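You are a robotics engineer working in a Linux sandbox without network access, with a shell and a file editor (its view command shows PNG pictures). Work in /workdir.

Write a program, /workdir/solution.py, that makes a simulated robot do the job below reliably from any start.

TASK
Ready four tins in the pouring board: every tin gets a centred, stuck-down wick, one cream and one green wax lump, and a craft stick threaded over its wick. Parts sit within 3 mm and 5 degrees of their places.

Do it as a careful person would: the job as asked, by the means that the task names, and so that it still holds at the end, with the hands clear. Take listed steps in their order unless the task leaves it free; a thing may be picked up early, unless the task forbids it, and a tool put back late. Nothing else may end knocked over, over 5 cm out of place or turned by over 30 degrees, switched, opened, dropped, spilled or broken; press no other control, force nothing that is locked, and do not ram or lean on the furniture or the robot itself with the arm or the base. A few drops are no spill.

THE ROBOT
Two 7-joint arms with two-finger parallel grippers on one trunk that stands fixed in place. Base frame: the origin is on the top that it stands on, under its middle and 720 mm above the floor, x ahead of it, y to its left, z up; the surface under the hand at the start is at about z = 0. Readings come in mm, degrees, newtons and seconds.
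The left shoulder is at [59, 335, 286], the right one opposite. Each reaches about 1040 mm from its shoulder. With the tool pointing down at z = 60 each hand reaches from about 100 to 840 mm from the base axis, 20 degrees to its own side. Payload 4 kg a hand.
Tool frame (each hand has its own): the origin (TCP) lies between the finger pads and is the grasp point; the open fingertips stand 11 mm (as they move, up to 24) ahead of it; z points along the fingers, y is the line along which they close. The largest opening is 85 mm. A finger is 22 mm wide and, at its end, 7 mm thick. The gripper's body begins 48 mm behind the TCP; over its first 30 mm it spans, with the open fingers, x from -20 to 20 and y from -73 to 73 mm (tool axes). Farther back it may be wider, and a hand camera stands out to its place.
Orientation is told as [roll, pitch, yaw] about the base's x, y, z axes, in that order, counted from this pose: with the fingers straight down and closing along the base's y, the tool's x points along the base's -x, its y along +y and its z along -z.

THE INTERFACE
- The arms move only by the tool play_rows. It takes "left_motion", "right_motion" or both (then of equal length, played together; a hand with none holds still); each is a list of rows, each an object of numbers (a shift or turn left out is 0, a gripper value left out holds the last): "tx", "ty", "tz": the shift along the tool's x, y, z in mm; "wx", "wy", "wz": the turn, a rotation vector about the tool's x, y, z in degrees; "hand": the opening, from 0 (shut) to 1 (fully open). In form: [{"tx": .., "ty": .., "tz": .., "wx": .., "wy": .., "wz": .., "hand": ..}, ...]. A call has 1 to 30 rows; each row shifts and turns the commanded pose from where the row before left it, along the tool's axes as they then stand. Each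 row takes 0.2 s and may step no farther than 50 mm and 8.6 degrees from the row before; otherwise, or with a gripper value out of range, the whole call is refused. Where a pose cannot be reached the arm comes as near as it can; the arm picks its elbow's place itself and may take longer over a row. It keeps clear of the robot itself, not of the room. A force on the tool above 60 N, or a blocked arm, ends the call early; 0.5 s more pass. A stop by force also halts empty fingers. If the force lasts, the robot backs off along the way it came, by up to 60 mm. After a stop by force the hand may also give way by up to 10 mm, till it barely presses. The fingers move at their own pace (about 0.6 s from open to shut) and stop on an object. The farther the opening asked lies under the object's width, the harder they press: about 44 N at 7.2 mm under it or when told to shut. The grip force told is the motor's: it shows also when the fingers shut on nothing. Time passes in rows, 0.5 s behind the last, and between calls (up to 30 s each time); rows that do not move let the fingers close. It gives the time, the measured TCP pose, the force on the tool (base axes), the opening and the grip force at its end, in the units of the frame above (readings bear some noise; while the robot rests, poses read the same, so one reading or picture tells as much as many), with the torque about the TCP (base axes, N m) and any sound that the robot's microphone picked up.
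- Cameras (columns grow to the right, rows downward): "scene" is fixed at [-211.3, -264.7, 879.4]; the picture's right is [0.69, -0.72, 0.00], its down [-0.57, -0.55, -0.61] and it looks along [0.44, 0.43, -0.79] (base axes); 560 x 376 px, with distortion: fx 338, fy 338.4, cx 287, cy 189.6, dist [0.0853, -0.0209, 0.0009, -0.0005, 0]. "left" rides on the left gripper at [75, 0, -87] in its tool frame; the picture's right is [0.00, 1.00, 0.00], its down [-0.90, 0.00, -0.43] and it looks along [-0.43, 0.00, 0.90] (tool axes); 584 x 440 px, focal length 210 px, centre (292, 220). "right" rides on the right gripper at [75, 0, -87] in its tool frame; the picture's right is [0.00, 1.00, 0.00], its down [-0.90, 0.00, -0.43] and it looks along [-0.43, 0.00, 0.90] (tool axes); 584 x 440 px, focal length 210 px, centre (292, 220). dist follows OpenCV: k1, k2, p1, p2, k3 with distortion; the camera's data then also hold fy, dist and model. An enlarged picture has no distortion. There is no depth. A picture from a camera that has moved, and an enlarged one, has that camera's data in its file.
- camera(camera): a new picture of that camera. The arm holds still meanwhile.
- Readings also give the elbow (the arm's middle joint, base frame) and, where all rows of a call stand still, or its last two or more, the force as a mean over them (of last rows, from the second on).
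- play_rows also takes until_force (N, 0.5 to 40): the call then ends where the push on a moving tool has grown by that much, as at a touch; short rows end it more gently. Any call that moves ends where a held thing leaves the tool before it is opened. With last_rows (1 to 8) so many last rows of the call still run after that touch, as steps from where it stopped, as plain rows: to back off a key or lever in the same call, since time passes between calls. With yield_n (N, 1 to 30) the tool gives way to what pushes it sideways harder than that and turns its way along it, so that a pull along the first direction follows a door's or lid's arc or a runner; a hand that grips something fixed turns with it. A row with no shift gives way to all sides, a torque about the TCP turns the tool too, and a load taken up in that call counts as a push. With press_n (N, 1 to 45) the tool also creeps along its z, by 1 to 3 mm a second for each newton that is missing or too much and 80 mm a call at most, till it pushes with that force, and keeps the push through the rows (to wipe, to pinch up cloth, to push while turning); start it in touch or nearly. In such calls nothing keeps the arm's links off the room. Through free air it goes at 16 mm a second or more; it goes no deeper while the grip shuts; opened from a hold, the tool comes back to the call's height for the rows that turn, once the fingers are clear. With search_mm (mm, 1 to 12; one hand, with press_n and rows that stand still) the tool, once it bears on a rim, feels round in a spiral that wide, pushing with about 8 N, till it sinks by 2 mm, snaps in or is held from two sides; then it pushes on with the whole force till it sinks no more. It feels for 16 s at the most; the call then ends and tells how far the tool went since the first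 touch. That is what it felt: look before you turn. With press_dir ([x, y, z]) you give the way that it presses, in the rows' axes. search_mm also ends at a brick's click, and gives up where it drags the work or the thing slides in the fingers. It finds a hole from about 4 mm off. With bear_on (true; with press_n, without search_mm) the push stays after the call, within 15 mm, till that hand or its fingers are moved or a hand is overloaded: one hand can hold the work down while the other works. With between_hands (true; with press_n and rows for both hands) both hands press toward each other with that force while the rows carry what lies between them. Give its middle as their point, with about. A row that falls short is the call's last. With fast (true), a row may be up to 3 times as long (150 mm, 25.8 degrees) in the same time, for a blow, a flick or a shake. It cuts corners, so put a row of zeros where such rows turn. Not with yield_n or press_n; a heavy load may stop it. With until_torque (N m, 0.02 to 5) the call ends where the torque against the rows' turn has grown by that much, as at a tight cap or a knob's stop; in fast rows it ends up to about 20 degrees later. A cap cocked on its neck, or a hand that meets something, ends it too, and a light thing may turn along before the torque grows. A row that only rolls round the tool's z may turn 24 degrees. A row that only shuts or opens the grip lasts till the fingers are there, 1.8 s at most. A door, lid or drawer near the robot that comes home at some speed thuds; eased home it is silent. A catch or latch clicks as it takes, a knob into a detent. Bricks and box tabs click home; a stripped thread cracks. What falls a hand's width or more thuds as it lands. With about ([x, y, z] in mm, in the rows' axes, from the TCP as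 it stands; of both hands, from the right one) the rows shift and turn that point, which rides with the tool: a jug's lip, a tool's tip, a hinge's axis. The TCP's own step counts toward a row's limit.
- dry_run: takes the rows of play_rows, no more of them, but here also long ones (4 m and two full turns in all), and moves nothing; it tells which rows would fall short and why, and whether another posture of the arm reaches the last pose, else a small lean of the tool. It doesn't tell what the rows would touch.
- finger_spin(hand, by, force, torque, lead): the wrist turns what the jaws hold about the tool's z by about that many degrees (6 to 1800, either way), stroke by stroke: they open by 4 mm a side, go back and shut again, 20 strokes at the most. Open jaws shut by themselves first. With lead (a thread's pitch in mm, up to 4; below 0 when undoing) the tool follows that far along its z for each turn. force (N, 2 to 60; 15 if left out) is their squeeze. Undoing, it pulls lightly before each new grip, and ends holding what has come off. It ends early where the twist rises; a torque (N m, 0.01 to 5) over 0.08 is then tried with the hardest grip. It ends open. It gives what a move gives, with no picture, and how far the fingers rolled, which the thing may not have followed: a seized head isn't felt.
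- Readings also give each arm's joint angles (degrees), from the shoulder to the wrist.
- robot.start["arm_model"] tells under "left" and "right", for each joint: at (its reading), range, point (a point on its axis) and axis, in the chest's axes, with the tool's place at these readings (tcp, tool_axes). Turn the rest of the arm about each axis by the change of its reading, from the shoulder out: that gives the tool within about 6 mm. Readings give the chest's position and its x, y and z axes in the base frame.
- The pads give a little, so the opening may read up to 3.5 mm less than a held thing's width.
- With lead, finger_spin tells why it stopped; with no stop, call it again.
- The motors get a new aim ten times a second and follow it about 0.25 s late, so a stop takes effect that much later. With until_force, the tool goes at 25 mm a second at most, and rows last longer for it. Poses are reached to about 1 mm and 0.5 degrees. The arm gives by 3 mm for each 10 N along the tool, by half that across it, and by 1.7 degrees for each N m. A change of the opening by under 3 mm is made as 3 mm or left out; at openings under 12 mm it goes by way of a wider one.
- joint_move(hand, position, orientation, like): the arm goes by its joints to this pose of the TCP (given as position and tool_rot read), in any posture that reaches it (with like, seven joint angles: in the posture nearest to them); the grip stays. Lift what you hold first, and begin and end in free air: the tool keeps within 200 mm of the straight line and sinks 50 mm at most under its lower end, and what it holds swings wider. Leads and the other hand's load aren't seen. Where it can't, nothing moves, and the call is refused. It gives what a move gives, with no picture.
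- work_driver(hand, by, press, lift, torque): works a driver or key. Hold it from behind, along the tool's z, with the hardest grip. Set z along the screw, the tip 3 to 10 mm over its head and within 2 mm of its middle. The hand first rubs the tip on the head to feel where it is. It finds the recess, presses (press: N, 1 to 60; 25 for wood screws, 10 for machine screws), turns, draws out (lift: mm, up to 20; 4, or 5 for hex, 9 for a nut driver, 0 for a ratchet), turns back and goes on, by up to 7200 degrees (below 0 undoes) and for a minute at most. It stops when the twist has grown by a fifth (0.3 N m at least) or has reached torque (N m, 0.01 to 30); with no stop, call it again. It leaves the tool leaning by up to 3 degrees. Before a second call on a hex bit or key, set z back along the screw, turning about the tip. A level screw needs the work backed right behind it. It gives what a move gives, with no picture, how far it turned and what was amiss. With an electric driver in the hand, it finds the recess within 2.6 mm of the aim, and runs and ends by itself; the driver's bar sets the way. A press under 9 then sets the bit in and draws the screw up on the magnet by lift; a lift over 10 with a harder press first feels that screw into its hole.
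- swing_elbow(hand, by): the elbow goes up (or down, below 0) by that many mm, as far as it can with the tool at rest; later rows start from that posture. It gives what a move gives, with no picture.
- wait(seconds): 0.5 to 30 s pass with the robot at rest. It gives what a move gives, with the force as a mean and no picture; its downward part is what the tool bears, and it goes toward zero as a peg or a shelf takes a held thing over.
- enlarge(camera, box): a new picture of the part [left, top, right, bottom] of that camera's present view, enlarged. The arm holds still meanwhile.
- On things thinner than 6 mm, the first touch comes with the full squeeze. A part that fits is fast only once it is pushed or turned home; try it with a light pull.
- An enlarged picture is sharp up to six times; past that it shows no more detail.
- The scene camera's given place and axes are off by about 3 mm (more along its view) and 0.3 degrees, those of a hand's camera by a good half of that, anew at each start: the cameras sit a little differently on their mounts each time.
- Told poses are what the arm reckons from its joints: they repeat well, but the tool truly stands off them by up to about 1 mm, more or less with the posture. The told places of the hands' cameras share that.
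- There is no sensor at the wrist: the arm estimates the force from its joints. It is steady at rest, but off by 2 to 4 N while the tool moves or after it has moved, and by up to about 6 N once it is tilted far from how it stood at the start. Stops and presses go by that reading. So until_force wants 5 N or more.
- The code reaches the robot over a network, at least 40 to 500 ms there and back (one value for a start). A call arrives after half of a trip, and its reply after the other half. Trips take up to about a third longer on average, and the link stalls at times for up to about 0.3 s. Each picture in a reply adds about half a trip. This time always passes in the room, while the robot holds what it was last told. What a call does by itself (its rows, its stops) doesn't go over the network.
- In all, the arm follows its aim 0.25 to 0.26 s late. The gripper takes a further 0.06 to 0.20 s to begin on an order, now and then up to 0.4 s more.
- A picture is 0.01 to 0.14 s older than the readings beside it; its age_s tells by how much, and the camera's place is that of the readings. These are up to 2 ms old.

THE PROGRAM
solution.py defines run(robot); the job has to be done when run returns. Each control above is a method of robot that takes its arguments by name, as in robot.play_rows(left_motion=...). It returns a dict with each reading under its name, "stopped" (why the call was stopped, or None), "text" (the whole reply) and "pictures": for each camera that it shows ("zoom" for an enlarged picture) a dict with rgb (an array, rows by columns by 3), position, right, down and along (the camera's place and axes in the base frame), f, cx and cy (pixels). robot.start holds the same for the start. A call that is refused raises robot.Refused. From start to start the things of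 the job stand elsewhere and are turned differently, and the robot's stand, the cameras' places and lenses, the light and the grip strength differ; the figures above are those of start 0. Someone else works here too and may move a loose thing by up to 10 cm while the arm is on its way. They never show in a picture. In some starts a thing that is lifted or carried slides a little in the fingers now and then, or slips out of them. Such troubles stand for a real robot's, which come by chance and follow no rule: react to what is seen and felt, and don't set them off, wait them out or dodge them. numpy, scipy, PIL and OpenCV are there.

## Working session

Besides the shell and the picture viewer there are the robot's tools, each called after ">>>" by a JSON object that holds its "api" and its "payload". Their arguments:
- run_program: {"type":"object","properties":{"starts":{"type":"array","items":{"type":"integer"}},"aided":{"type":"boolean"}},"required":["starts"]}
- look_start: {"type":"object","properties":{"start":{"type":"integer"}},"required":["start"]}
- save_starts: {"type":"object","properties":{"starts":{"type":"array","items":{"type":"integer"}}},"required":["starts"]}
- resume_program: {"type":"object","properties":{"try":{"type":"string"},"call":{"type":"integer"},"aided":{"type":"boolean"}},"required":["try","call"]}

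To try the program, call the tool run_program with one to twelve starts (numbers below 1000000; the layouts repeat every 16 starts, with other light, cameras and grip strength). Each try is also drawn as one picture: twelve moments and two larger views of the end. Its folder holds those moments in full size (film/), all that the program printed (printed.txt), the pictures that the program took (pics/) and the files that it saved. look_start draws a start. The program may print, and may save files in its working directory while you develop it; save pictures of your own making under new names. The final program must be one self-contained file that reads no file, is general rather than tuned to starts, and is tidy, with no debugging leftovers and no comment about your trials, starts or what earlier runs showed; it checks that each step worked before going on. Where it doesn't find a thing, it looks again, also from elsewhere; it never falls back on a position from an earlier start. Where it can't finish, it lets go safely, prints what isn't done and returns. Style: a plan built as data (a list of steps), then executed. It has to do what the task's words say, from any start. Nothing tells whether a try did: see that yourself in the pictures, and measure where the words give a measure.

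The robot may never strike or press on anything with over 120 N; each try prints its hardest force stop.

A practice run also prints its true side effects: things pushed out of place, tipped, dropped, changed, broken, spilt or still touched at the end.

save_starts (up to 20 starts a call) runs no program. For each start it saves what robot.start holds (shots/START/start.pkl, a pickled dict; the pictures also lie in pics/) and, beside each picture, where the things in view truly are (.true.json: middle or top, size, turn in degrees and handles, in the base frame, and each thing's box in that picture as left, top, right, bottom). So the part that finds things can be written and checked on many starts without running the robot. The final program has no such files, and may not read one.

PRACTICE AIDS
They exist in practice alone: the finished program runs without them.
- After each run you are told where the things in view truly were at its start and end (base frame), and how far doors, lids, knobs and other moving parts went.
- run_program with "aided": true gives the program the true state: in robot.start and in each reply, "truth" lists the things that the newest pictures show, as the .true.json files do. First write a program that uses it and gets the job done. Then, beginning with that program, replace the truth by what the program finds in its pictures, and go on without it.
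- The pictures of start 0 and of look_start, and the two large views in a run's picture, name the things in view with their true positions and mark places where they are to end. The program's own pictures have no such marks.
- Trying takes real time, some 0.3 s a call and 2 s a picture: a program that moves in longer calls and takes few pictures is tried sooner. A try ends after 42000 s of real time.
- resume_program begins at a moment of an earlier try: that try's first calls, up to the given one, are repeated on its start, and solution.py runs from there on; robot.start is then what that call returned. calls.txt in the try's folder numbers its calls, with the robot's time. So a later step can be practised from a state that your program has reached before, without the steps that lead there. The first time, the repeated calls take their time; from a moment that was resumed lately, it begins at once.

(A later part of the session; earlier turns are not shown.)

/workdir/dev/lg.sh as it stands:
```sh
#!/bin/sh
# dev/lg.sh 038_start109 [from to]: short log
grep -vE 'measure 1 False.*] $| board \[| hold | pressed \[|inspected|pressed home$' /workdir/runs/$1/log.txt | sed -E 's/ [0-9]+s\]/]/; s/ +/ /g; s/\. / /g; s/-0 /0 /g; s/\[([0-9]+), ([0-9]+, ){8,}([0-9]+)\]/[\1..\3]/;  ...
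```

```bash
cd /workdir && dev/lg.sh 040_start104 | grep -vE 'took|let go' | head -100; grep -c 'measure 1 False' runs/040_start104/log.txt
```

```text
[0] 00 survey
[136] found [1..0]
[139] 01 tin 1, set in
[176] measure 2 True 0 [44, 70] [309.6 -16.5 7.3 0 0 0 ] [85 81 77] 
[193] !! the board is not where it was seen
[205] measure 2 True 0 [42, 76] [183.6 119.6 7.2 0 0 14.9] [83 78 74] 
[222] !! the board is not where it was seen
[234] measure 2 True 0 [35, 80] [183.4 118.7 7.6 0 0 75 ] [82 74 61] 
[251] !! the board is not where it was seen
[263] measure 2 True 0 [22, 60] [185.4 121.1 7.9 0 0 74.9] [ 72 70 160] 
[280] !! the board is not where it was seen
[292] measure 2 True 0 [34, 62] [185.6 122.8 8.4 0 0 75 ] [ 78 75 100] 
[309] !! the board is not where it was seen
[321] measure 2 True 0 [35, 65] [186.3 118.8 9.4 0 0 0 ] [91 82 32] 
[338] !! the board is not where it was seen
[350] measure 2 True 0 [40, 74] [184.9 121.6 10 0 0 74.8] [82 74 25] 
[367] !! the board is not where it was seen
[379] measure 2 True 0 [36, 63] [185.1 120.5 10.7 0 0 75.1] [85 78 23] 
[396] !! the board is not where it was seen
[396] FAILED tin 1, set in
[396] 03 tin 2, set in
[408] measure 2 True 0 [35, 70] [185.3 122.8 11.4 0 0 75 ] [83 77 23] 
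[425] !! the board is not where it was seen
[437] measure 2 True 0 [41, 71] [185.9 119.1 12.1 0 0 -0.1] [90 86 17] 
[454] !! the board is not where it was seen
[466] measure 2 True 0 [28, 70] [184.4 120.5 11.6 0 0 75 ] [84 79 27] 
[483] !! the board is not where it was seen
[495] measure 2 True 0 [34, 66] [184.7 120.6 12.3 0 0 75.3] [82 79 24] 
[512] !! the board is not where it was seen
[524] measure 2 True 0 [41, 65] [184.9 120.6 12.9 0 0 75.1] [83 79 13] 
[541] !! the board is not where it was seen
[550] !! the tin does not lie as it was seen
[557] measure 2 True 0 [37, 71] [168.8 90.6 0 0 0 75 ] [89 85 55] 
[568] !! something lies in the recess
[581] measure 2 True 0 [42, 77] [183.9 119.7 12.5 0 0 120.1] [ 79 76 230] 
[598] !! the board is not where it was seen
[610] measure 2 True 0 [47, 66] [422.5 0.9 23.1 0 0 149.8] [88 88 48] 
[627] !! the board is not where it was seen
[627] FAILED tin 2, set in
[627] 05 tin 3, set in
[639] measure 2 True 0 [43, 56] [422.6 -0.2 23 0 0 150 ] [86 87 70] 
[656] !! the board is not where it was seen
[668] measure 2 True 0 [42, 51] [423.2 0.2 22.8 0 0 150 ] [82 88 84] 
[685] !! the board is not where it was seen
[697] measure 2 True 0 [35, 52] [422.9 0.6 22.6 0 0 149.7] [77 83 99] 
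[714] !! the board is not where it was seen
[726] measure 2 True 0 [34, 74] [424.5 0.6 12.2 0 0 75.1] [ 76 64 153] 
[743] !! the board is not where it was seen
[755] measure 2 True 0 [42, 74] [424.1 0.5 21.2 0 0 150 ] [ 80 75 196] 
[772] !! the board is not where it was seen
[784] measure 2 True 0 [42, 72] [423.8 0.4 21.5 0 0 149.5] [ 80 75 188] 
[801] !! the board is not where it was seen
[813] measure 2 False 0 [27, 44] [418.5 4.5 19.9 0 0 89.9] [66 45 97] TRUE
[813] !! the tin does not lie as it was seen
[821] measure 2 True 0 [28, 46] [418.3 4.8 19.2 0 0 89.9] [70 72 69] 
[838] !! the board is not where it was seen
[850] measure 2 True 0 [40, 75] [424.7 0.5 19.3 0 0 135 ] [ 79 76 182] 
[867] !! the board is not where it was seen
[867] FAILED tin 3, set in
[867] 07 tin 4, set in
[879] measure 2 True 0 [39, 72] [424.6 0.2 18.3 0 0 134.8] [ 79 78 214] 
[896] !! the board is not where it was seen
[908] measure 2 True 0 [38, 66] [424.4 0 18.4 0 0 150 ] [ 77 75 228] 
[925] !! the board is not where it was seen
[937] measure 2 True 0 [39, 67] [424.6 0.2 18 0 0 149.7] [ 76 77 239] 
[954] !! the board is not where it was seen
[967] measure 2 True 0 [32, 59] [424.3 0.8 10.5 0 0 74.9] [ 76 71 265] 
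[984] !! the board is not where it was seen
[996] measure 2 True 0 [28, 61] [184.2 120.9 10.6 0 0 60.1] [ 77 67 241] 
[1013] !! the board is not where it was seen
[1025] measure 2 True 0 [31, 62] [184.6 120.8 10.4 0 0 60 ] [ 78 67 252] 
[1042] !! the board is not where it was seen
[1054] measure 2 True 0 [24, 40] [191.7 123 16.4 0 0 -15.3] [ 63 60 110] 
[1071] !! the board is not where it was seen
[1083] measure 2 True 0 [21, 41] [190.9 123.1 17.1 0 0 -15.2] [ 61 60 158] 
[1100] !! the board is not where it was seen
[1100] FAILED tin 4, set in
[1100] 09 tin 1, wick
[1100] FAILED tin 1, wick
[1100] 10 tin 2, wick
[1100] FAILED tin 2, wick
[1100] 11 tin 3, wick
[1100] FAILED tin 3, wick
[1100] 12 tin 4, wick
[1100] FAILED tin 4, wick
[1100] 13 tin 1, stick
[1109] !! the stick does not lie as it was seen
[1116] measure 2 True 1 [10, 91] [ 396.9 -219.6 14 0 0 164.5] [93 94 12] 
[1120] !! the fingers missed the stick
[1128] measure 2 True 1 [14, 63] [ 387.7 -134.7 12.7 8.9 0.5 173.9] [92 91 19] 
[1128] !! the stick does not lie as it was seen
[1137] measure 2 True 1 [14, 60] [ 387.8 -134.9 12.7 8.8 0.6 173.9] [92 90 19] 
[1145] !! it slipped out of the fingers
[1153] measure 2 True 1 [11, 81] [400.5 -96.3 0 0 0 178.1] [100 100 34] 
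[1156] !! the fingers met something beside the stick
[1164] measure 2 True 1 [13, 98] [424.3 3.7 0 0 0 15.6] [ 99 100 23] 
[1169] !! the fingers missed the stick
[1177] measure 2 True 1 [4, 57] [ 344.1 -259.1 9.8 -2.4 -10.9 41.6] [94 98 7] 
[1179] !! the fingers met something beside the stick
[1187] measure 2 True 1 [15, 106] [423.6 6.5 0 0 0 15.5] [ 97 100 64] 
3
```

```bash
cd /workdir && ls && wc -l src/*.py && cat build.sh && cat src/00_head.py src/10_geometry.py
```

```text
__pycache__
build.sh
dev
montage.py
pics
runs
shots
solution.py
src
src_ctx4
src_ctx5
start0
truth_table.py
   17 src/00_head.py
  103 src/10_geometry.py
  113 src/20_kinematics.py
  236 src/30_arm.py
  172 src/40_view.py
  344 src/50_things.py
  281 src/60_room.py
  587 src/70_job.py
   35 src/90_run.py
 1888 total
#!/bin/sh
# ./build.sh -> clean solution.py ; ./build.sh dev/x.py -> with spy and dev run()
cd /workdir
if [ $# -eq 0 ]; then cat src/*.py | grep -v "#dev$" > solution.py; else cat src/*.py dev/spy.py "$@" > solution.py; fi
python3 -m py_compile solution.py
"""Ready four candle tins in the pouring board.

Lengths are in mm, angles in degrees and forces in N. A pose is a 4 x 4 matrix in
the base frame. A thing's own frame has its origin in the middle of its underside.
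"""
import itertools
from collections import Counter, namedtuple
from contextlib import suppress
from dataclasses import dataclass, replace
from functools import partial

import cv2
import numpy as np
from scipy.ndimage import binary_fill_holes
from scipy.sparse.csgraph import dijkstra
from scipy.spatial.transform import Rotation


class Trouble(Exception):
    """A step did not work out."""


# ------------------------------------------------------------------ geometry

def spin(axis, degrees):
    """Rotations about x, y or z (0, 1, 2) for an array of angles."""
    angle = np.radians(degrees)
    i, j = (axis + 1) % 3, (axis + 2) % 3
    matrix = np.zeros(np.shape(angle) + (3, 3))
    matrix[..., axis, axis] = 1
    matrix[..., i, i] = matrix[..., j, j] = np.cos(angle)
    matrix[..., j, i] = np.sin(angle)
    matrix[..., i, j] = -np.sin(angle)
    return matrix


def frame(rotation, origin):
    matrix = np.eye(4)
    matrix[:3, :3], matrix[:3, 3] = rotation, origin
    return matrix


def pose(x=0.0, y=0.0, z=0.0, yaw=0.0, pitch=0.0, roll=0.0):
    return frame(spin(2, yaw) @ spin(1, pitch) @ spin(0, roll), (x, y, z))


def twisted(twist):
    """The pose for a shift and a rotation vector, given as six numbers."""
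    return frame(cv2.Rodrigues(np.radians(twist[3:]))[0], twist[:3])


def twist_of(matrix):
    turn = Rotation.from_matrix(matrix[:3, :3]).as_rotvec(degrees=True)
    return np.concatenate([matrix[:3, 3], turn])


def inverse(matrix):
    return frame(matrix[:3, :3].T, -matrix[:3, :3].T @ matrix[:3, 3])


def carry(matrix, points):
    """Points of a frame, told in the frame in which that one is given."""
    return np.asarray(points, float) @ matrix[:3, :3].T + matrix[:3, 3]


def raised(matrix, height):
    return pose(z=height) @ matrix


def heading(matrix):
    return np.degrees(np.arctan2(matrix[1, 0], matrix[0, 0]))


def lean(matrix):
    """The angle between a frame's z axis and the plumb line."""
    return np.degrees(np.arccos(min(1.0, abs(matrix[2, 2]))))


def wrapped(angle, period=360.0):
    return (angle + period / 2) % period - period / 2


def apart(first, second):
    """The distance between two poses, seen from above."""
    return float(np.hypot(*(first[:2, 3] - second[:2, 3])))


def length(vectors):
    return np.linalg.norm(vectors, axis=-1)


def unit(vectors):
    return vectors / np.maximum(length(vectors), 1e-9)[..., None]


# An upright obstacle: a rectangle grown by a radius, whose -x face may lean back.
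Block = namedtuple("Block", "x y yaw half_x half_y radius top slope", defaults=[0.0])


def block_gaps(spheres, blocks):
    """For sets of spheres (..., n, 4), the least distance to any of the blocks."""
    x, y, yaw, half_x, half_y, radius, top, slope = np.array(blocks, float).T
    dx, dy, z = spheres[..., :1] - x, spheres[..., 1:2] - y, spheres[..., 2:3]
    cos, sin = np.cos(np.radians(yaw)), np.sin(np.radians(yaw))
    along = dx * cos + dy * sin
    out_x = np.maximum(along - half_x, (slope * z - along - half_x) / np.hypot(1, slope))
    out_y = np.abs(dy * cos - dx * sin) - half_y

    def joined(a, b):
        return np.where((a > 0) & (b > 0), np.hypot(a, b), np.maximum(a, b))

    gaps = joined(joined(out_x, out_y) - radius, z - top) - spheres[..., 3:]
    return gaps.min(axis=(-1, -2))


def sphere_gaps(spheres, others):
    """For sets of spheres (..., n, 4), the least distance to any of the others (m, 4)."""
    gaps = length(spheres[..., None, :3] - others[:, :3]) - spheres[..., 3:] - others[:, 3]
    return gaps.min(axis=(-1, -2))
```

```bash
cd /workdir && cat src/70_job.py
```

```text
# ------------------------------------------------------------------ handling

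RECESS_FLOOR, TIN_FLOOR, TIN_RIM = 8.0, 11.0, 48.0
CARRY_HEIGHT = 95.0
LUMP_RADIUS = 16.2
ANY_TURN = tuple(range(0, 360, 15))

# Where the tool stands in a held thing's frame, how unwelcome that is, and the turns
# against its place with which the thing may then be put down.
Grip = namedtuple("Grip", "tool cost turns")
# The thing's width, the openings to take it and to let it go, its place in a slot and how far it
# may be seen off that, its grips, those that will do to set it aside, and the parts to watch it by.
Handling = namedtuple("Handling", "width open_to let_go place within grips makeshifts marks")


def grips(height, width, tilts, turns, depth, aside=0.0):
    """Grips in which the pads, that far from their tips, meet the thing at a height."""
    return [Grip(pose(aside, 0, height, pitch=tilt) @ FINGERS_DOWN @ pose(z=depth - fingertip(width)),
                 5 * abs(tilt) + 2 * max(0, tilt) + 20 * np.clip(aside, 0, 12), turns) for tilt in tilts]


def righting_grips(corner_height, width, aside):
    """Leaning grips in which a toppled thing can be given a quarter turn."""
    return [grip._replace(tool=pose(aside, yaw=yaw) @ grip.tool, cost=250 + 5 * abs(abs(tilt) - 45))
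            for yaw, tilt in ((180, -45), (180, -57), (0, 45), (0, 33))
            for grip in grips(corner_height + 11 * np.sin(np.radians(abs(tilt))), width, [tilt], ANY_TURN, 0)]


def dragging_grips(height):
    """Poses in which the shut fingers bear on a top, with their tips or with their lower edge."""
    return [grip._replace(tool=pose(yaw=yaw) @ grip.tool) for tilt in (0, -25, 25, -50) for yaw in (0, 45, 90)
            for grip in grips(height + 11 * np.sin(np.radians(abs(tilt))), 0, [tilt], (), 0, -9 * np.sign(tilt))]


TIN_GRIPS = grips(25, 59, (0, -15, 15, -30, 30, -45, -58), ANY_TURN, 7)
WICK_GRIPS = grips(56, 2, (0, -15, 15, -30, 30), ANY_TURN, 9)
# A lump is held off its middle, so that the fingers fit into the tin's mouth.
LUMP_GRIPS = grips(5, 16, [0], (0,), 0, -12.5) + grips(5, 16, [0], (180,), 0, 12.5)
LUMP_MAKESHIFTS = [grip for tilt in (0, -20, 20, -35, 35, -48, -60)
                   for grip in grips(9 + abs(tilt) / 8, 16, [tilt], ANY_TURN, 5)]
STICK_GRIPS = grips(1, 18, (0, -12, 12), (0, 180), 4, -4)
STICK_MAKESHIFTS = [grip for aside in (-4, -14, -24, -34, -44, 14, 24, 34, 44)
                    for grip in grips(1, 18, [0], ANY_TURN, 2, aside)]
HANDLING = {
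    TIN: Handling(58.9, 78, 70, pose(z=RECESS_FLOOR), 0, TIN_GRIPS, TIN_GRIPS, [MOUTH]),
    WICK: Handling(2.4, 20, 14, pose(z=TIN_FLOOR), 1.3, WICK_GRIPS, WICK_GRIPS, [FOOT]),
    CREAM: Handling(16, 27, 19, pose(-LUMP_RADIUS, 0, TIN_FLOOR, 180), 2.5,
                    LUMP_GRIPS, LUMP_MAKESHIFTS, CREAM.parts),
    GREEN: Handling(16, 27, 19, pose(LUMP_RADIUS, 0, TIN_FLOOR), 2.5,
                    LUMP_GRIPS, LUMP_MAKESHIFTS, GREEN.parts),
    STICK: Handling(18, 29, 23, pose(z=TIN_RIM, yaw=90), 2.3, STICK_GRIPS, STICK_MAKESHIFTS, STICK.parts),
}
for form, *hold in ((LYING_TIN, 13, 59, -10), (UPTURNED_TIN, 6, 59, -8), (LYING_WICK, -2.5, 2, -8),
                    *((lump, 1.5, 16, 1.5) for lump in LYING_LUMPS)):
    HANDLING[form] = HANDLING[form.righted[0]]._replace(grips=[], makeshifts=righting_grips(*hold))
# The shut fingers bear on a tin's floor with their tips or, if they lean, with their lower edge.
ON_FLOOR = HANDLING[WICK]._replace(let_go=0, grips=[
    grip for side in (0, -1, 1) for grip in grips(1.9 * abs(side), 0, [10 * side], ANY_TURN, 0, -10 * side)])
OVER_STICK = HANDLING[WICK]._replace(grips=grips(60, 2, (0, -10, 10), ANY_TURN, 5))


class Moved(Trouble):
    """A thing is not where it was seen before."""


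class Hopeless(Trouble):
    """Trying again at once would not help."""


# How an arm gets to a tool pose: the thing's turn, the first pose on the way and the posture there.
Approach = namedtuple("Approach", "cost turn start posture")
NO_APPROACH = Approach(np.inf, None, None, None)
Transfer = namedtuple("Transfer", "cost arm thing grip opening approach")
NO_TRANSFER = Transfer(np.inf, None, None, None, None, None)


def cheaper(first, second):
    return second if second.cost < first.cost else first


def hover(at, grip):
    """The tool pose over a thing's pose at which that thing would clear all others."""
    return raised(at @ grip, CARRY_HEIGHT - at[2, 3])


def tips_above(tool, opening, height):
    """A tool pose, raised as far as need be for the fingertips to stay over a height."""
    corners = [(x, 0, fingertip(opening)) for x in (-11, 11)]
    return raised(tool, max(0, height - carry(tool, corners)[:, 2].min()))


def best_approach(arm, at, grip, turns, opening, ignore):
    """The best way for an arm to come down on a thing's pose with a grip."""
    best = NO_APPROACH
    for turn in turns:
        turned = at @ pose(yaw=turn)
        way = [hover(turned, grip), tips_above(turned @ grip, opening, 0)]
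        cost, posture = arm.posture_for(way, opening, ignore, beat=best.cost)
        best = cheaper(best, Approach(cost, turn, way[0], posture))
    return best


def way_down(transfer):
    """The tool poses high over a thing, with the fingertips just above it, and round it."""
    at, grip = transfer.thing.upright @ pose(yaw=transfer.approach.turn), transfer.grip.tool
    return [hover(at, grip), *(tips_above(at @ grip, transfer.opening, height)
                               for height in (transfer.thing.block().top + 8, 0))]


class Hands(Workplace):
    """Taking things, keeping track of them in the fingers, and putting them down."""

    def __init__(self, robot):
        super().__init__(robot)
        self.holder = self.held = self.in_hand = self.as_seen = None
        self.vacated = []

    def close_in(self, transfer):
        """Look at a thing once more, from above and from close by. Gives a view of all round it."""
        _, arm, thing, _, opening, approach = transfer
        name, planned = thing.kind.name, replace(thing)

        def confirm():
            turn = heading(inverse(planned.pose) @ thing.pose)
            if (apart(planned.pose, thing.pose) > 15 or abs(turn) > 50 or thing.askew > planned.askew
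                    or thing.kind is not planned.kind):
                raise Moved(f"the {name} does not lie as it was seen")
            if arm.posture_for(way_down(transfer), opening, [thing], 0.5)[1] is None:
                raise Moved(f"something stands too near the {name}")

        arm.grip(opening)
        self.look_down(arm, thing.middle, approach.start)
        around = arm.camera.take()
        self.note(around, thing.middle, 150)
        above = arm.camera.close_up(thing.cloud)
        if thing not in self.room.things or not self.measure(thing, above):
            self.room.strike_off(thing)
            raise Moved(f"the {name} is not where it was seen")
        confirm()
        arm.travel(approach.start, approach.posture)
        arm.move(*[(tool, 25) for tool in way_down(transfer)[:2]])
        if not self.measure(thing, above, arm.camera.close_up(thing.cloud)):
            raise Moved(f"the {name} does not lie as it was seen")
        confirm()
        return around

    def pick_up(self, transfer):
        """Come down on a thing whose pose is known, grip it and lift it."""
        _, arm, thing, _, opening, approach = transfer
        name, handling = thing.kind.name, HANDLING[thing.kind]
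        _, just_above, goal = way_down(transfer)
        arm.move((just_above, 15))
        over_table = tips_above(goal, opening, 3)
        if not arm.move((over_table, 5), until_force=9) and over_table[2, 3] > goal[2, 3] + 2:
            arm.touch(9)
        if arm.aim[2, 3] > goal[2, 3] + 4.5:
            thing.hemmed_in = thing.kind.height < 10
            raise Moved(f"the fingers met something beside the {name}")
        arm.grip(max(0, handling.width - 7.5))
        if not arm.spans(handling.width) or arm.opening > 1.4 * handling.width + 1:
            thing.hemmed_in = thing.kind.height < 10
            arm.grip(opening)
            raise Moved(f"the fingers missed the {name}")
        in_hand = inverse(arm.tool) @ thing.upright @ pose(yaw=approach.turn)
        in_hand[1, 3] = 0
        self.room.things.remove(thing)
        form, form_frame = thing.kind.righted or (thing.kind, pose())
        self.hold(arm, Thing(form, thing.pose), in_hand @ form_frame)
        self.as_seen, _ = self.seen_in_hand(self.in_hand, (3, 3, 3, 0, 1, 1))
        arm.move((raised(arm.aim, 5), 1.3), (raised(arm.aim, CARRY_HEIGHT - thing.pose[2, 3]), 25))

    @staticmethod
    def drag_clear(transfer, around):
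        """Slide a thing towards bare table, under the tips of the shut fingers."""
        arm, thing = transfer.arm, transfer.thing
        half_x, half_y, radius = thing.kind.footprint
        shift = max((pose(*offset) for offset in ring(32, [0])[::4]), key=lambda shift: bare_table(
            [around], grid_of(shift @ thing.upright, half_x + radius + 10, half_y + radius + 25, 3)).mean())
        arm.move((way_down(transfer)[1], 15))
        arm.touch(14)
        pressed = arm.bearing(arm.aim, 5)
        thing.pose, thing.hemmed_in = shift @ thing.pose, False
        arm.move((pressed, 2), (shift @ pressed, 4), (raised(shift @ pressed, 40), 8))

    def hold(self, arm, thing, in_hand):
        self.holder, self.held, self.in_hand = arm, thing, in_hand
        points = Thing(thing.kind, in_hand).cloud[::9]
        arm.load = np.column_stack([points, np.full(len(points), 3.0)])
        arm.load_width = HANDLING[thing.kind].width

    def forget_held(self):
        self.holder.load, self.holder.load_width = np.zeros((0, 4)), 0.0
        self.holder = self.held = self.in_hand = None

    def seen_in_hand(self, guess, freedom):
        """The held thing's pose in the tool frame as the camera has it, and the fit's support."""
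        arm, kind = self.holder, self.held.kind
        view = arm.camera.close_up(Thing(kind, arm.tool @ guess).cloud)
        tool = view.told @ inverse(CAMERA_MOUNT)
        marks = [(carry(guess, cloud), change) for cloud, change in HANDLING[kind].marks]
        moved, support = fit(marks, tool, [view], freedom, 7)
        return inverse(tool) @ moved @ guess, support

    def check_hold(self):
        """See whether the held thing has slid along the fingers, and allow for that."""
        now, self.held.support = self.seen_in_hand(self.as_seen, (0, 0.5, 5, 0, 0, 0))
        self.slide = (now - self.as_seen)[:3, 3]  #dev
        if abs(now - self.as_seen)[2, 3] > 1:
            self.hold(self.holder, self.held, now @ inverse(self.as_seen) @ self.in_hand)
            self.as_seen = now

    def bring(self, *legs, **options):
        """Carry the held thing along straight legs. Tells whether that ended at a touch."""
        return self.holder.move(*[(at @ inverse(self.in_hand), step) for at, step in legs], **options)

    def height_over(self, at):
        return (self.holder.tool @ self.in_hand - at)[2, 3]

    def hand_over(self, slot=None):
        """Count the held thing as standing where it is now."""
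        thing = Thing(self.held.kind, self.holder.tool @ self.in_hand, slot=slot)
        print("let go", twist_of(thing.pose if slot is None else inverse(self.place_of(HANDLING[thing.kind], slot)) @ thing.pose))  #dev
        thing.pose = thing.upright
        self.forget_held()
        self.room.things.append(thing)
        return thing

    def let_go(self, slot=None):
        """Open the fingers where the held thing stands, and draw the hand up and away."""
        arm, thing = self.holder, self.hand_over(slot)
        handling = HANDLING[thing.kind]
        arm.grip(handling.open_to if slot is None else handling.let_go)
        arm.move((raised(arm.aim, CARRY_HEIGHT - thing.pose[2, 3]), 12))

    def free_places(self, kind):
        """Where a thing may be put: poses from which its like were taken, and poses on bare table."""
        room = self.room

        def gaps(points):
            return block_gaps(np.c_[points, np.zeros(len(points))][:, None], room.blocks())

        points = grid_of(room.table, *room.half_size, 10.0)
        bare = bare_table(self.overviews, points).astype(np.uint8)
        points = points[::3, ::3][cv2.distanceTransform(bare, cv2.DIST_L2, 3)[::3, ::3] > 6]
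        return ([thing.pose for thing in self.vacated
                 if thing.kind is kind and gaps([thing.middle]) > 30],
                [pose(*point) for point in points[room.on_table(points, 90) & (gaps(points) > 70)]])

    def set_aside(self, takers):
        """Put the held thing down where one of these arms can take it well."""
        arm, kind = self.holder, self.held.kind

        def cost(at):
            off_range = {other: max(0, abs(length(at[:2, 3] - other.linkage.shoulder[:2]) - 480) - 150)
                         for other in self.arms}
            return min(map(off_range.get, takers)) + off_range[arm] + 0.1 * apart(at, arm.tool)

        own, bare = (sorted(places, key=cost) for places in self.free_places(kind))
        own_turns = range(0, 360, kind.period or 15)
        for at, turns in ([(at, own_turns) for at in own if kind in (WICK, STICK)]
                          + [(at, ANY_TURN) for at in bare[:150:3]]):
            approach = best_approach(arm, at, inverse(self.in_hand), turns, HANDLING[kind].open_to, ())
            with suppress(NoWay):
                if approach.cost < 300:
                    arm.travel(approach.start, approach.posture)
                    self.bring((raised(at @ pose(yaw=approach.turn), 15), 25))
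                    arm.touch(at[2, 3] + 25, step=2)
                    return self.let_go()
        raise Trouble("there is no free place on the table")


# ------------------------------------------------------------------ the job

TRIES = 8


class Job(Hands):
    """The steps that ready the tins."""

    def __init__(self, robot):
        super().__init__(robot)
        self.tried, self.troubled = Counter(), False

    @property
    def board(self):
        return self.room.loose(BOARD)[0]

    def placed(self, kind, slot):
        return next((thing for thing in self.room.in_slot(slot) if thing.kind is kind), None)

    def place_of(self, handling, slot):
        """Where a thing belongs in a slot."""
        return self.board.pose @ pose(SLOTS[slot]) @ handling.place

    def way_in(self, arm, handling, slot, grip):
        return best_approach(arm, self.place_of(handling, slot), grip.tool, grip.turns, handling.let_go,
                             self.room.in_slot(slot) + [self.board] * bool(self.room.in_slot(slot)))

    def options(self, handling, slot):
        """The arms and grips with which a place can be reached, the cheapest first."""
        options = [(grip.cost + 100 * arm.resting + 100 * (not arm.camera.calibrated)
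                    + self.way_in(arm, handling, slot, grip).cost, arm, grip)
                   for arm in self.arms for grip in handling.grips]
        options = sorted((option for option in options if option[0] < np.inf), key=lambda o: o[0])
        if not options:
            raise Hopeless("no arm reaches that recess")
        return options

    def choose(self, choices, opening):
        """The best transfer among choices, each a cost, an arm, a grip and a thing."""
        best = NO_TRANSFER
        for cost, arm, grip, thing in sorted(choices, key=lambda choice: choice[0]):
            cost += (300 * (1 - thing.support) + 0.5 * apart(thing.pose, self.board.pose)
                     + 150 * self.tried[thing, arm, grip.tool.tobytes()])
            if cost < best.cost:
                approach = best_approach(arm, thing.upright, grip.tool,
                                         range(0, 360, thing.kind.period or 15), opening, [thing])
                best = cheaper(best, Transfer(cost + approach.cost, arm, thing, grip, opening, approach))
        return best

    def fetch(self, kind, slot):
        """Take a thing of a kind in a grip with which it can be put into a slot. Gives the grip."""
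        if not self.room.loose(kind):
            self.search([kind])
        things = self.room.loose(kind)
        if not things:
            raise Hopeless(f"no {kind.name} was found")
        options, opening = self.options(HANDLING[kind], slot), HANDLING[kind].open_to
        free = [thing for thing in things if not thing.hemmed_in]
        transfer = direct = self.choose([(*option, thing) for option in options for thing in free
                                         if thing.kind is kind and not thing.askew], opening)
        if transfer is NO_TRANSFER:
            transfer = self.choose([(grip.cost + 100 * arm.resting, arm, grip, thing) for arm in self.arms
                                    for thing in free for grip in HANDLING[thing.kind].makeshifts], opening)
        if transfer is NO_TRANSFER:
            transfer = self.choose([(grip.cost + 100 * arm.resting, arm, grip, thing) for arm in self.arms
                                    for thing in things if thing.kind.height < 20
                                    for grip in dragging_grips(thing.kind.height)], 0)
        if transfer is NO_TRANSFER:
            for thing in things:
                self.room.strike_off(thing)
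            raise Trouble(f"no {kind.name} can be reached")
        self.tried[transfer.thing, transfer.arm, transfer.grip.tool.tobytes()] += 1
        self.calibrate(transfer.arm)
        around = self.close_in(transfer)
        if not transfer.opening:
            self.drag_clear(transfer, around)
            raise Moved(f"the {kind.name} was drawn clear for a better grip")
        self.pick_up(transfer)
        if transfer is not direct:
            self.set_aside([arm for _, arm, _ in options])
            raise Moved(f"the {kind.name} was set down for a better grip")
        self.vacated.append(transfer.thing)
        return transfer.grip

    def take_back(self, thing):
        """Pick a thing up again that is not quite in its place. Gives the grip."""
        handling = HANDLING[thing.kind]
        cost, arm, grip = self.options(handling, thing.slot)[0]
        approach = self.way_in(arm, handling, thing.slot, grip)
        transfer = Transfer(cost, arm, thing, grip, handling.let_go + 1, approach)
        arm.grip(transfer.opening)
        arm.travel(approach.start, approach.posture)
        self.pick_up(transfer)
        return grip

    def come_over(self, arm, handling, slot, grip):
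        """Bring a hand over a place, and measure the board on the way. Gives that place."""
        approach = self.way_in(arm, handling, slot, grip)
        if approach.posture is not None:
            self.look_into(arm, slot, approach.start)
            approach = self.way_in(arm, handling, slot, grip)
        if approach.posture is None:
            raise Trouble("the way to the recess is not clear")
        arm.travel(approach.start, approach.posture)
        return self.place_of(handling, slot) @ pose(yaw=approach.turn)

    def find_board_again(self, distance):
        """Look at the board so that it lies across the picture. Tells whether it was seen."""
        middle, across = self.board.middle, (60, 90, 120, -60, -90, -120)
        camera = self.camera_over(middle, distance, heading(self.board.pose), across)
        return self.room.note_board(camera.take(), middle, 200)

    def look_into(self, arm, slot, tool):
        """Look straight down into a slot, and measure the board anew by that view."""
        mouth, level = (RIM, RECESS_FLOOR) if self.room.in_slot(slot) else (RECESS, 0)
        board, seat = self.board, pose(SLOTS[slot], 0, level)
        for distance in (300, 400, 470):
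            self.look_down(arm, carry(board.pose, (SLOTS[slot], 0, TIN_FLOOR)), tool)
            view = arm.camera.close_up(carry(board.pose @ seat, mouth[0]), 30)
            by_edges, edge_support = fit(BOARD.parts, board.pose, [view], (4, 4, 3, 0, 0, 3), 7)
            guess = raised(by_edges, -by_edges[2, 3]) @ seat
            at, support = fit_level([mouth], guess, view, reach=10)
            self.supports = (edge_support, support)  #dev
            if min(edge_support, support) > 0.5 and abs(inverse(guess) @ at)[1, 3] < 4:
                self.room.move_board(board, at @ inverse(seat))
                return view
            self.find_board_again(distance)
        raise Trouble("the board is not where it was seen")

    def set_tin(self, at, slot):
        self.bring((raised(at, 32), 25))
        self.bring((raised(at, 12), 5), (raised(at, -4), 1.5), until_force=10)
        if self.height_over(at) > 13:
            raise Trouble("something lies in the recess")
        self.let_go(slot)

    @staticmethod
    def bear_down(arm, home):
        """Press hard towards a tool pose and ease off again. Gives how far the tool stayed over it."""
        above, short = arm.aim, 2.0
        for force in (30, 42, 48):
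            aim = arm.bearing(raised(home, short), force)
            arm.move(*[(raised(home, 5), 4)] * (arm.aim is above), (aim, 3), *[(aim, 1)] * 3)
            short = (arm.tool - home)[2, 3]
            print("pressed", (arm.tool - home)[:3, 3], arm.reading("contact_force"))  #dev
            if arm.reading("contact_force")[2] > 43:
                break
        arm.move((raised(home, short + 1), 5), (above, 8))
        return short

    def press_tin(self, slot):
        """Push a tin home by its floor. If it jams, feel round its rim and push where that is high."""
        _, arm, grip = self.options(ON_FLOOR, slot)[0]
        arm.grip(0)
        at = self.come_over(arm, ON_FLOOR, slot, grip)
        above = arm.aim
        arm.move((raised(at, 50) @ grip.tool, 25))
        if arm.touch(38, force=12, step=5):
            raise Trouble("the fingers do not pass into the tin")
        short = self.bear_down(arm, at @ grip.tool)
        arm.move((above, 20))
        jammed = short > 2.5
        for angle in (45, 225, 135, 315) if short > 0.8 else ():
            on_rim = at @ pose(yaw=angle) @ pose(27.6, 0, TIN_RIM - TIN_FLOOR, -angle) @ grip.tool
            arm.move((raised(on_rim, 30), 20), (raised(on_rim, 12), 10))
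            arm.touch(20, force=7, step=2)
            if (arm.tool - on_rim)[2, 3] > short + 0.9:
                jammed = True
                self.bear_down(arm, on_rim)
            arm.move((raised(on_rim, 40), 12))
        if jammed:
            raise Trouble("the tin jammed")

    @staticmethod
    def press_wick(arm):
        """Press the gripped wick on the floor, and keep pressing till the fingers are off it."""
        if not arm.touch(13):
            raise Trouble("the wick's foot does not meet the floor")
        above, pressed = raised(arm.aim, 55), arm.bearing(arm.aim, 5)
        arm.load_width = 0.0
        arm.move((pressed, 5), *[(pressed, 1)] * 5, (raised(pressed, -8), 2, HANDLING[WICK].let_go))
        return above

    def stick_wick(self, at, slot):
        arm = self.holder
        self.bring((raised(at, 5), 20))
        above = self.press_wick(arm)
        self.hand_over(slot).pose = at
        arm.move((raised(arm.aim, 16), 8), (above, 15))

    def lay_lump(self, at, slot):
        """Pass the tin's mouth nearer to its middle, then go out past the wick's foot and down."""
        middle = self.place_of(HANDLING[WICK], slot)
        outward = unit((at - middle)[:3, 3])
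        entry = pose(*-3.2 * outward) @ at
        at = pose(*outward * (0.9 + 0.5 * outward @ (self.placed(WICK, slot).pose - middle)[:3, 3])) @ at
        self.bring((raised(entry, 70), 25), (raised(entry, 46), 12))
        if self.bring((raised(entry, 26), 5), (raised(at, 16), 4), (raised(at, 5), 5), until_force=7):
            raise Trouble("the lump does not pass into the tin")
        self.holder.touch(5.5)
        self.let_go(slot)

    def thread_stick(self, at, slot):
        """Lower a stick with its hole over the wick till it lies on the rim."""
        at[:2, 3] = self.placed(WICK, slot).pose[:2, 3]
        for shift in ((0, 0), (0, 2), (0, -2), (2, 0), (-2, 0)):
            over = at @ pose(*shift)
            self.bring((raised(over, 34), 20))
            self.bring((raised(over, 26), 1), (raised(at, 0.5), 3), until_force=6)
            if self.height_over(at) < 6:
                return self.let_go(slot)
            print("blocked:", self.height_over(at))  #dev
            self.bring((raised(over, 34), 5))
        raise Trouble("the wick does not pass through the hole")

    def secure_wick(self, slot):
        """Press a wick down once more, since the least touch of the stick can loosen it."""
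        self.furnish(slot, STICK)
        _, arm, grip = self.options(OVER_STICK, slot)[0]
        arm.grip(OVER_STICK.let_go)
        at = self.come_over(arm, OVER_STICK, slot, grip)
        at[:2, 3] = self.placed(WICK, slot).pose[:2, 3]
        arm.move((raised(at, 14) @ grip.tool, 25))
        if arm.touch(14, force=9, step=5):
            raise Trouble("the fingers met the wick")
        arm.grip(0)
        if not arm.spans(OVER_STICK.width):
            raise Trouble("the fingers missed the wick")
        above = self.press_wick(arm)
        arm.move((raised(arm.aim, 16), 8), (above, 15))
        if not self.sits_well(arm, self.placed(STICK, slot)):
            raise Trouble("the stick has shifted")

    def sits_well(self, arm, thing):
        """Look at a thing in its slot. Tells whether it is well within the tolerance."""
        kind, handling = thing.kind, HANDLING[thing.kind]
        view = self.look_into(arm, thing.slot, arm.aim)
        if kind is TIN:
            return True
        place, thing.support = self.place_of(handling, thing.slot), 0.0
        for x, y, yaw in itertools.product((0, -6, 6), (0, -7, 7), (0, -25, 25) if kind.period else [0]):
            at, support = fit_level(handling.marks, place @ pose(x, y, 0, yaw), view, 8 * bool(kind.period))
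            if support > thing.support:
                thing.pose, thing.support = at, support
            if support > 0.75:
                break
        print("inspected", twist_of(inverse(place) @ thing.pose)[[0, 1, 5]], round(thing.support, 2))  #dev
        if thing.support < 0.45:
            self.room.strike_off(thing)
            raise Trouble(f"the {kind.name} is not seen in its place")
        return apart(place, thing.pose) < handling.within and abs(heading(inverse(place) @ thing.pose)) < 4

    def furnish(self, slot, kind):
        """Bring a thing into its place in a slot, unless it sits there already."""
        handling, thing = HANDLING[kind], self.placed(kind, slot)
        if thing and self.sits_well(self.options(handling, slot)[0][1], thing):
            return
        grip = self.take_back(thing) if thing else self.fetch(kind, slot)
        arm = self.holder
        at = self.come_over(arm, handling, slot, grip)
        self.check_hold()
        {TIN: self.set_tin, WICK: self.stick_wick, CREAM: self.lay_lump, GREEN: self.lay_lump,
         STICK: self.thread_stick}[kind](at, slot)
        if not self.sits_well(arm, self.placed(kind, slot)):
            raise Trouble(f"the {kind.name} is off its place")

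    def check_contents(self, slot):
        for kind in (WICK, CREAM, GREEN):
            self.furnish(slot, kind)

    def survey(self):
        if not self.overviews:
            self.map_room()
        self.search([BOARD, *KINDS])
        if self.room.lacks(BOARD):
            raise Hopeless("the board was not found")
        if not (self.find_board_again(300) or self.find_board_again(420)):
            self.room.strike_off(self.board)
            raise Moved("the board is not where it was seen")

    def clear_hands(self):
        """Lift the hands clear, and put down what one of them holds."""
        for arm in self.arms:
            if arm is not self.holder and arm.reading("finger_force") > 5:
                arm.grip(min(WIDEST, arm.opening + 8))
            if arm.aim[2, 3] < 130:
                arm.move((raised(arm.aim, 135 - arm.aim[2, 3]), 12))
        if self.holder:
            self.set_aside(self.arms)

    def stand_back(self):
        for arm in self.arms:
            arm.retire()

    def perform(self, step):
        """Try a step till it works, or has failed too often. Tells whether it worked."""
        self.tried.clear()
        tries = 0
        while tries < TRIES:
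            try:
                if self.troubled:
                    self.clear_hands()
                self.troubled = False
                step.action(self, *step.arguments)
                return True
            except (Trouble, ValueError) as trouble:
                print(f"{step.name}: {trouble}")
                if not isinstance(trouble, Trouble): print(traceback.format_exc())  #dev
                self.troubled = True
                if isinstance(trouble, Dropped) and self.holder:
                    self.room.lose(self.held, self.holder.trail)
                    self.forget_held()
                tries += {Moved: 0.5, Hopeless: TRIES}.get(type(trouble), 1)
        return False
```

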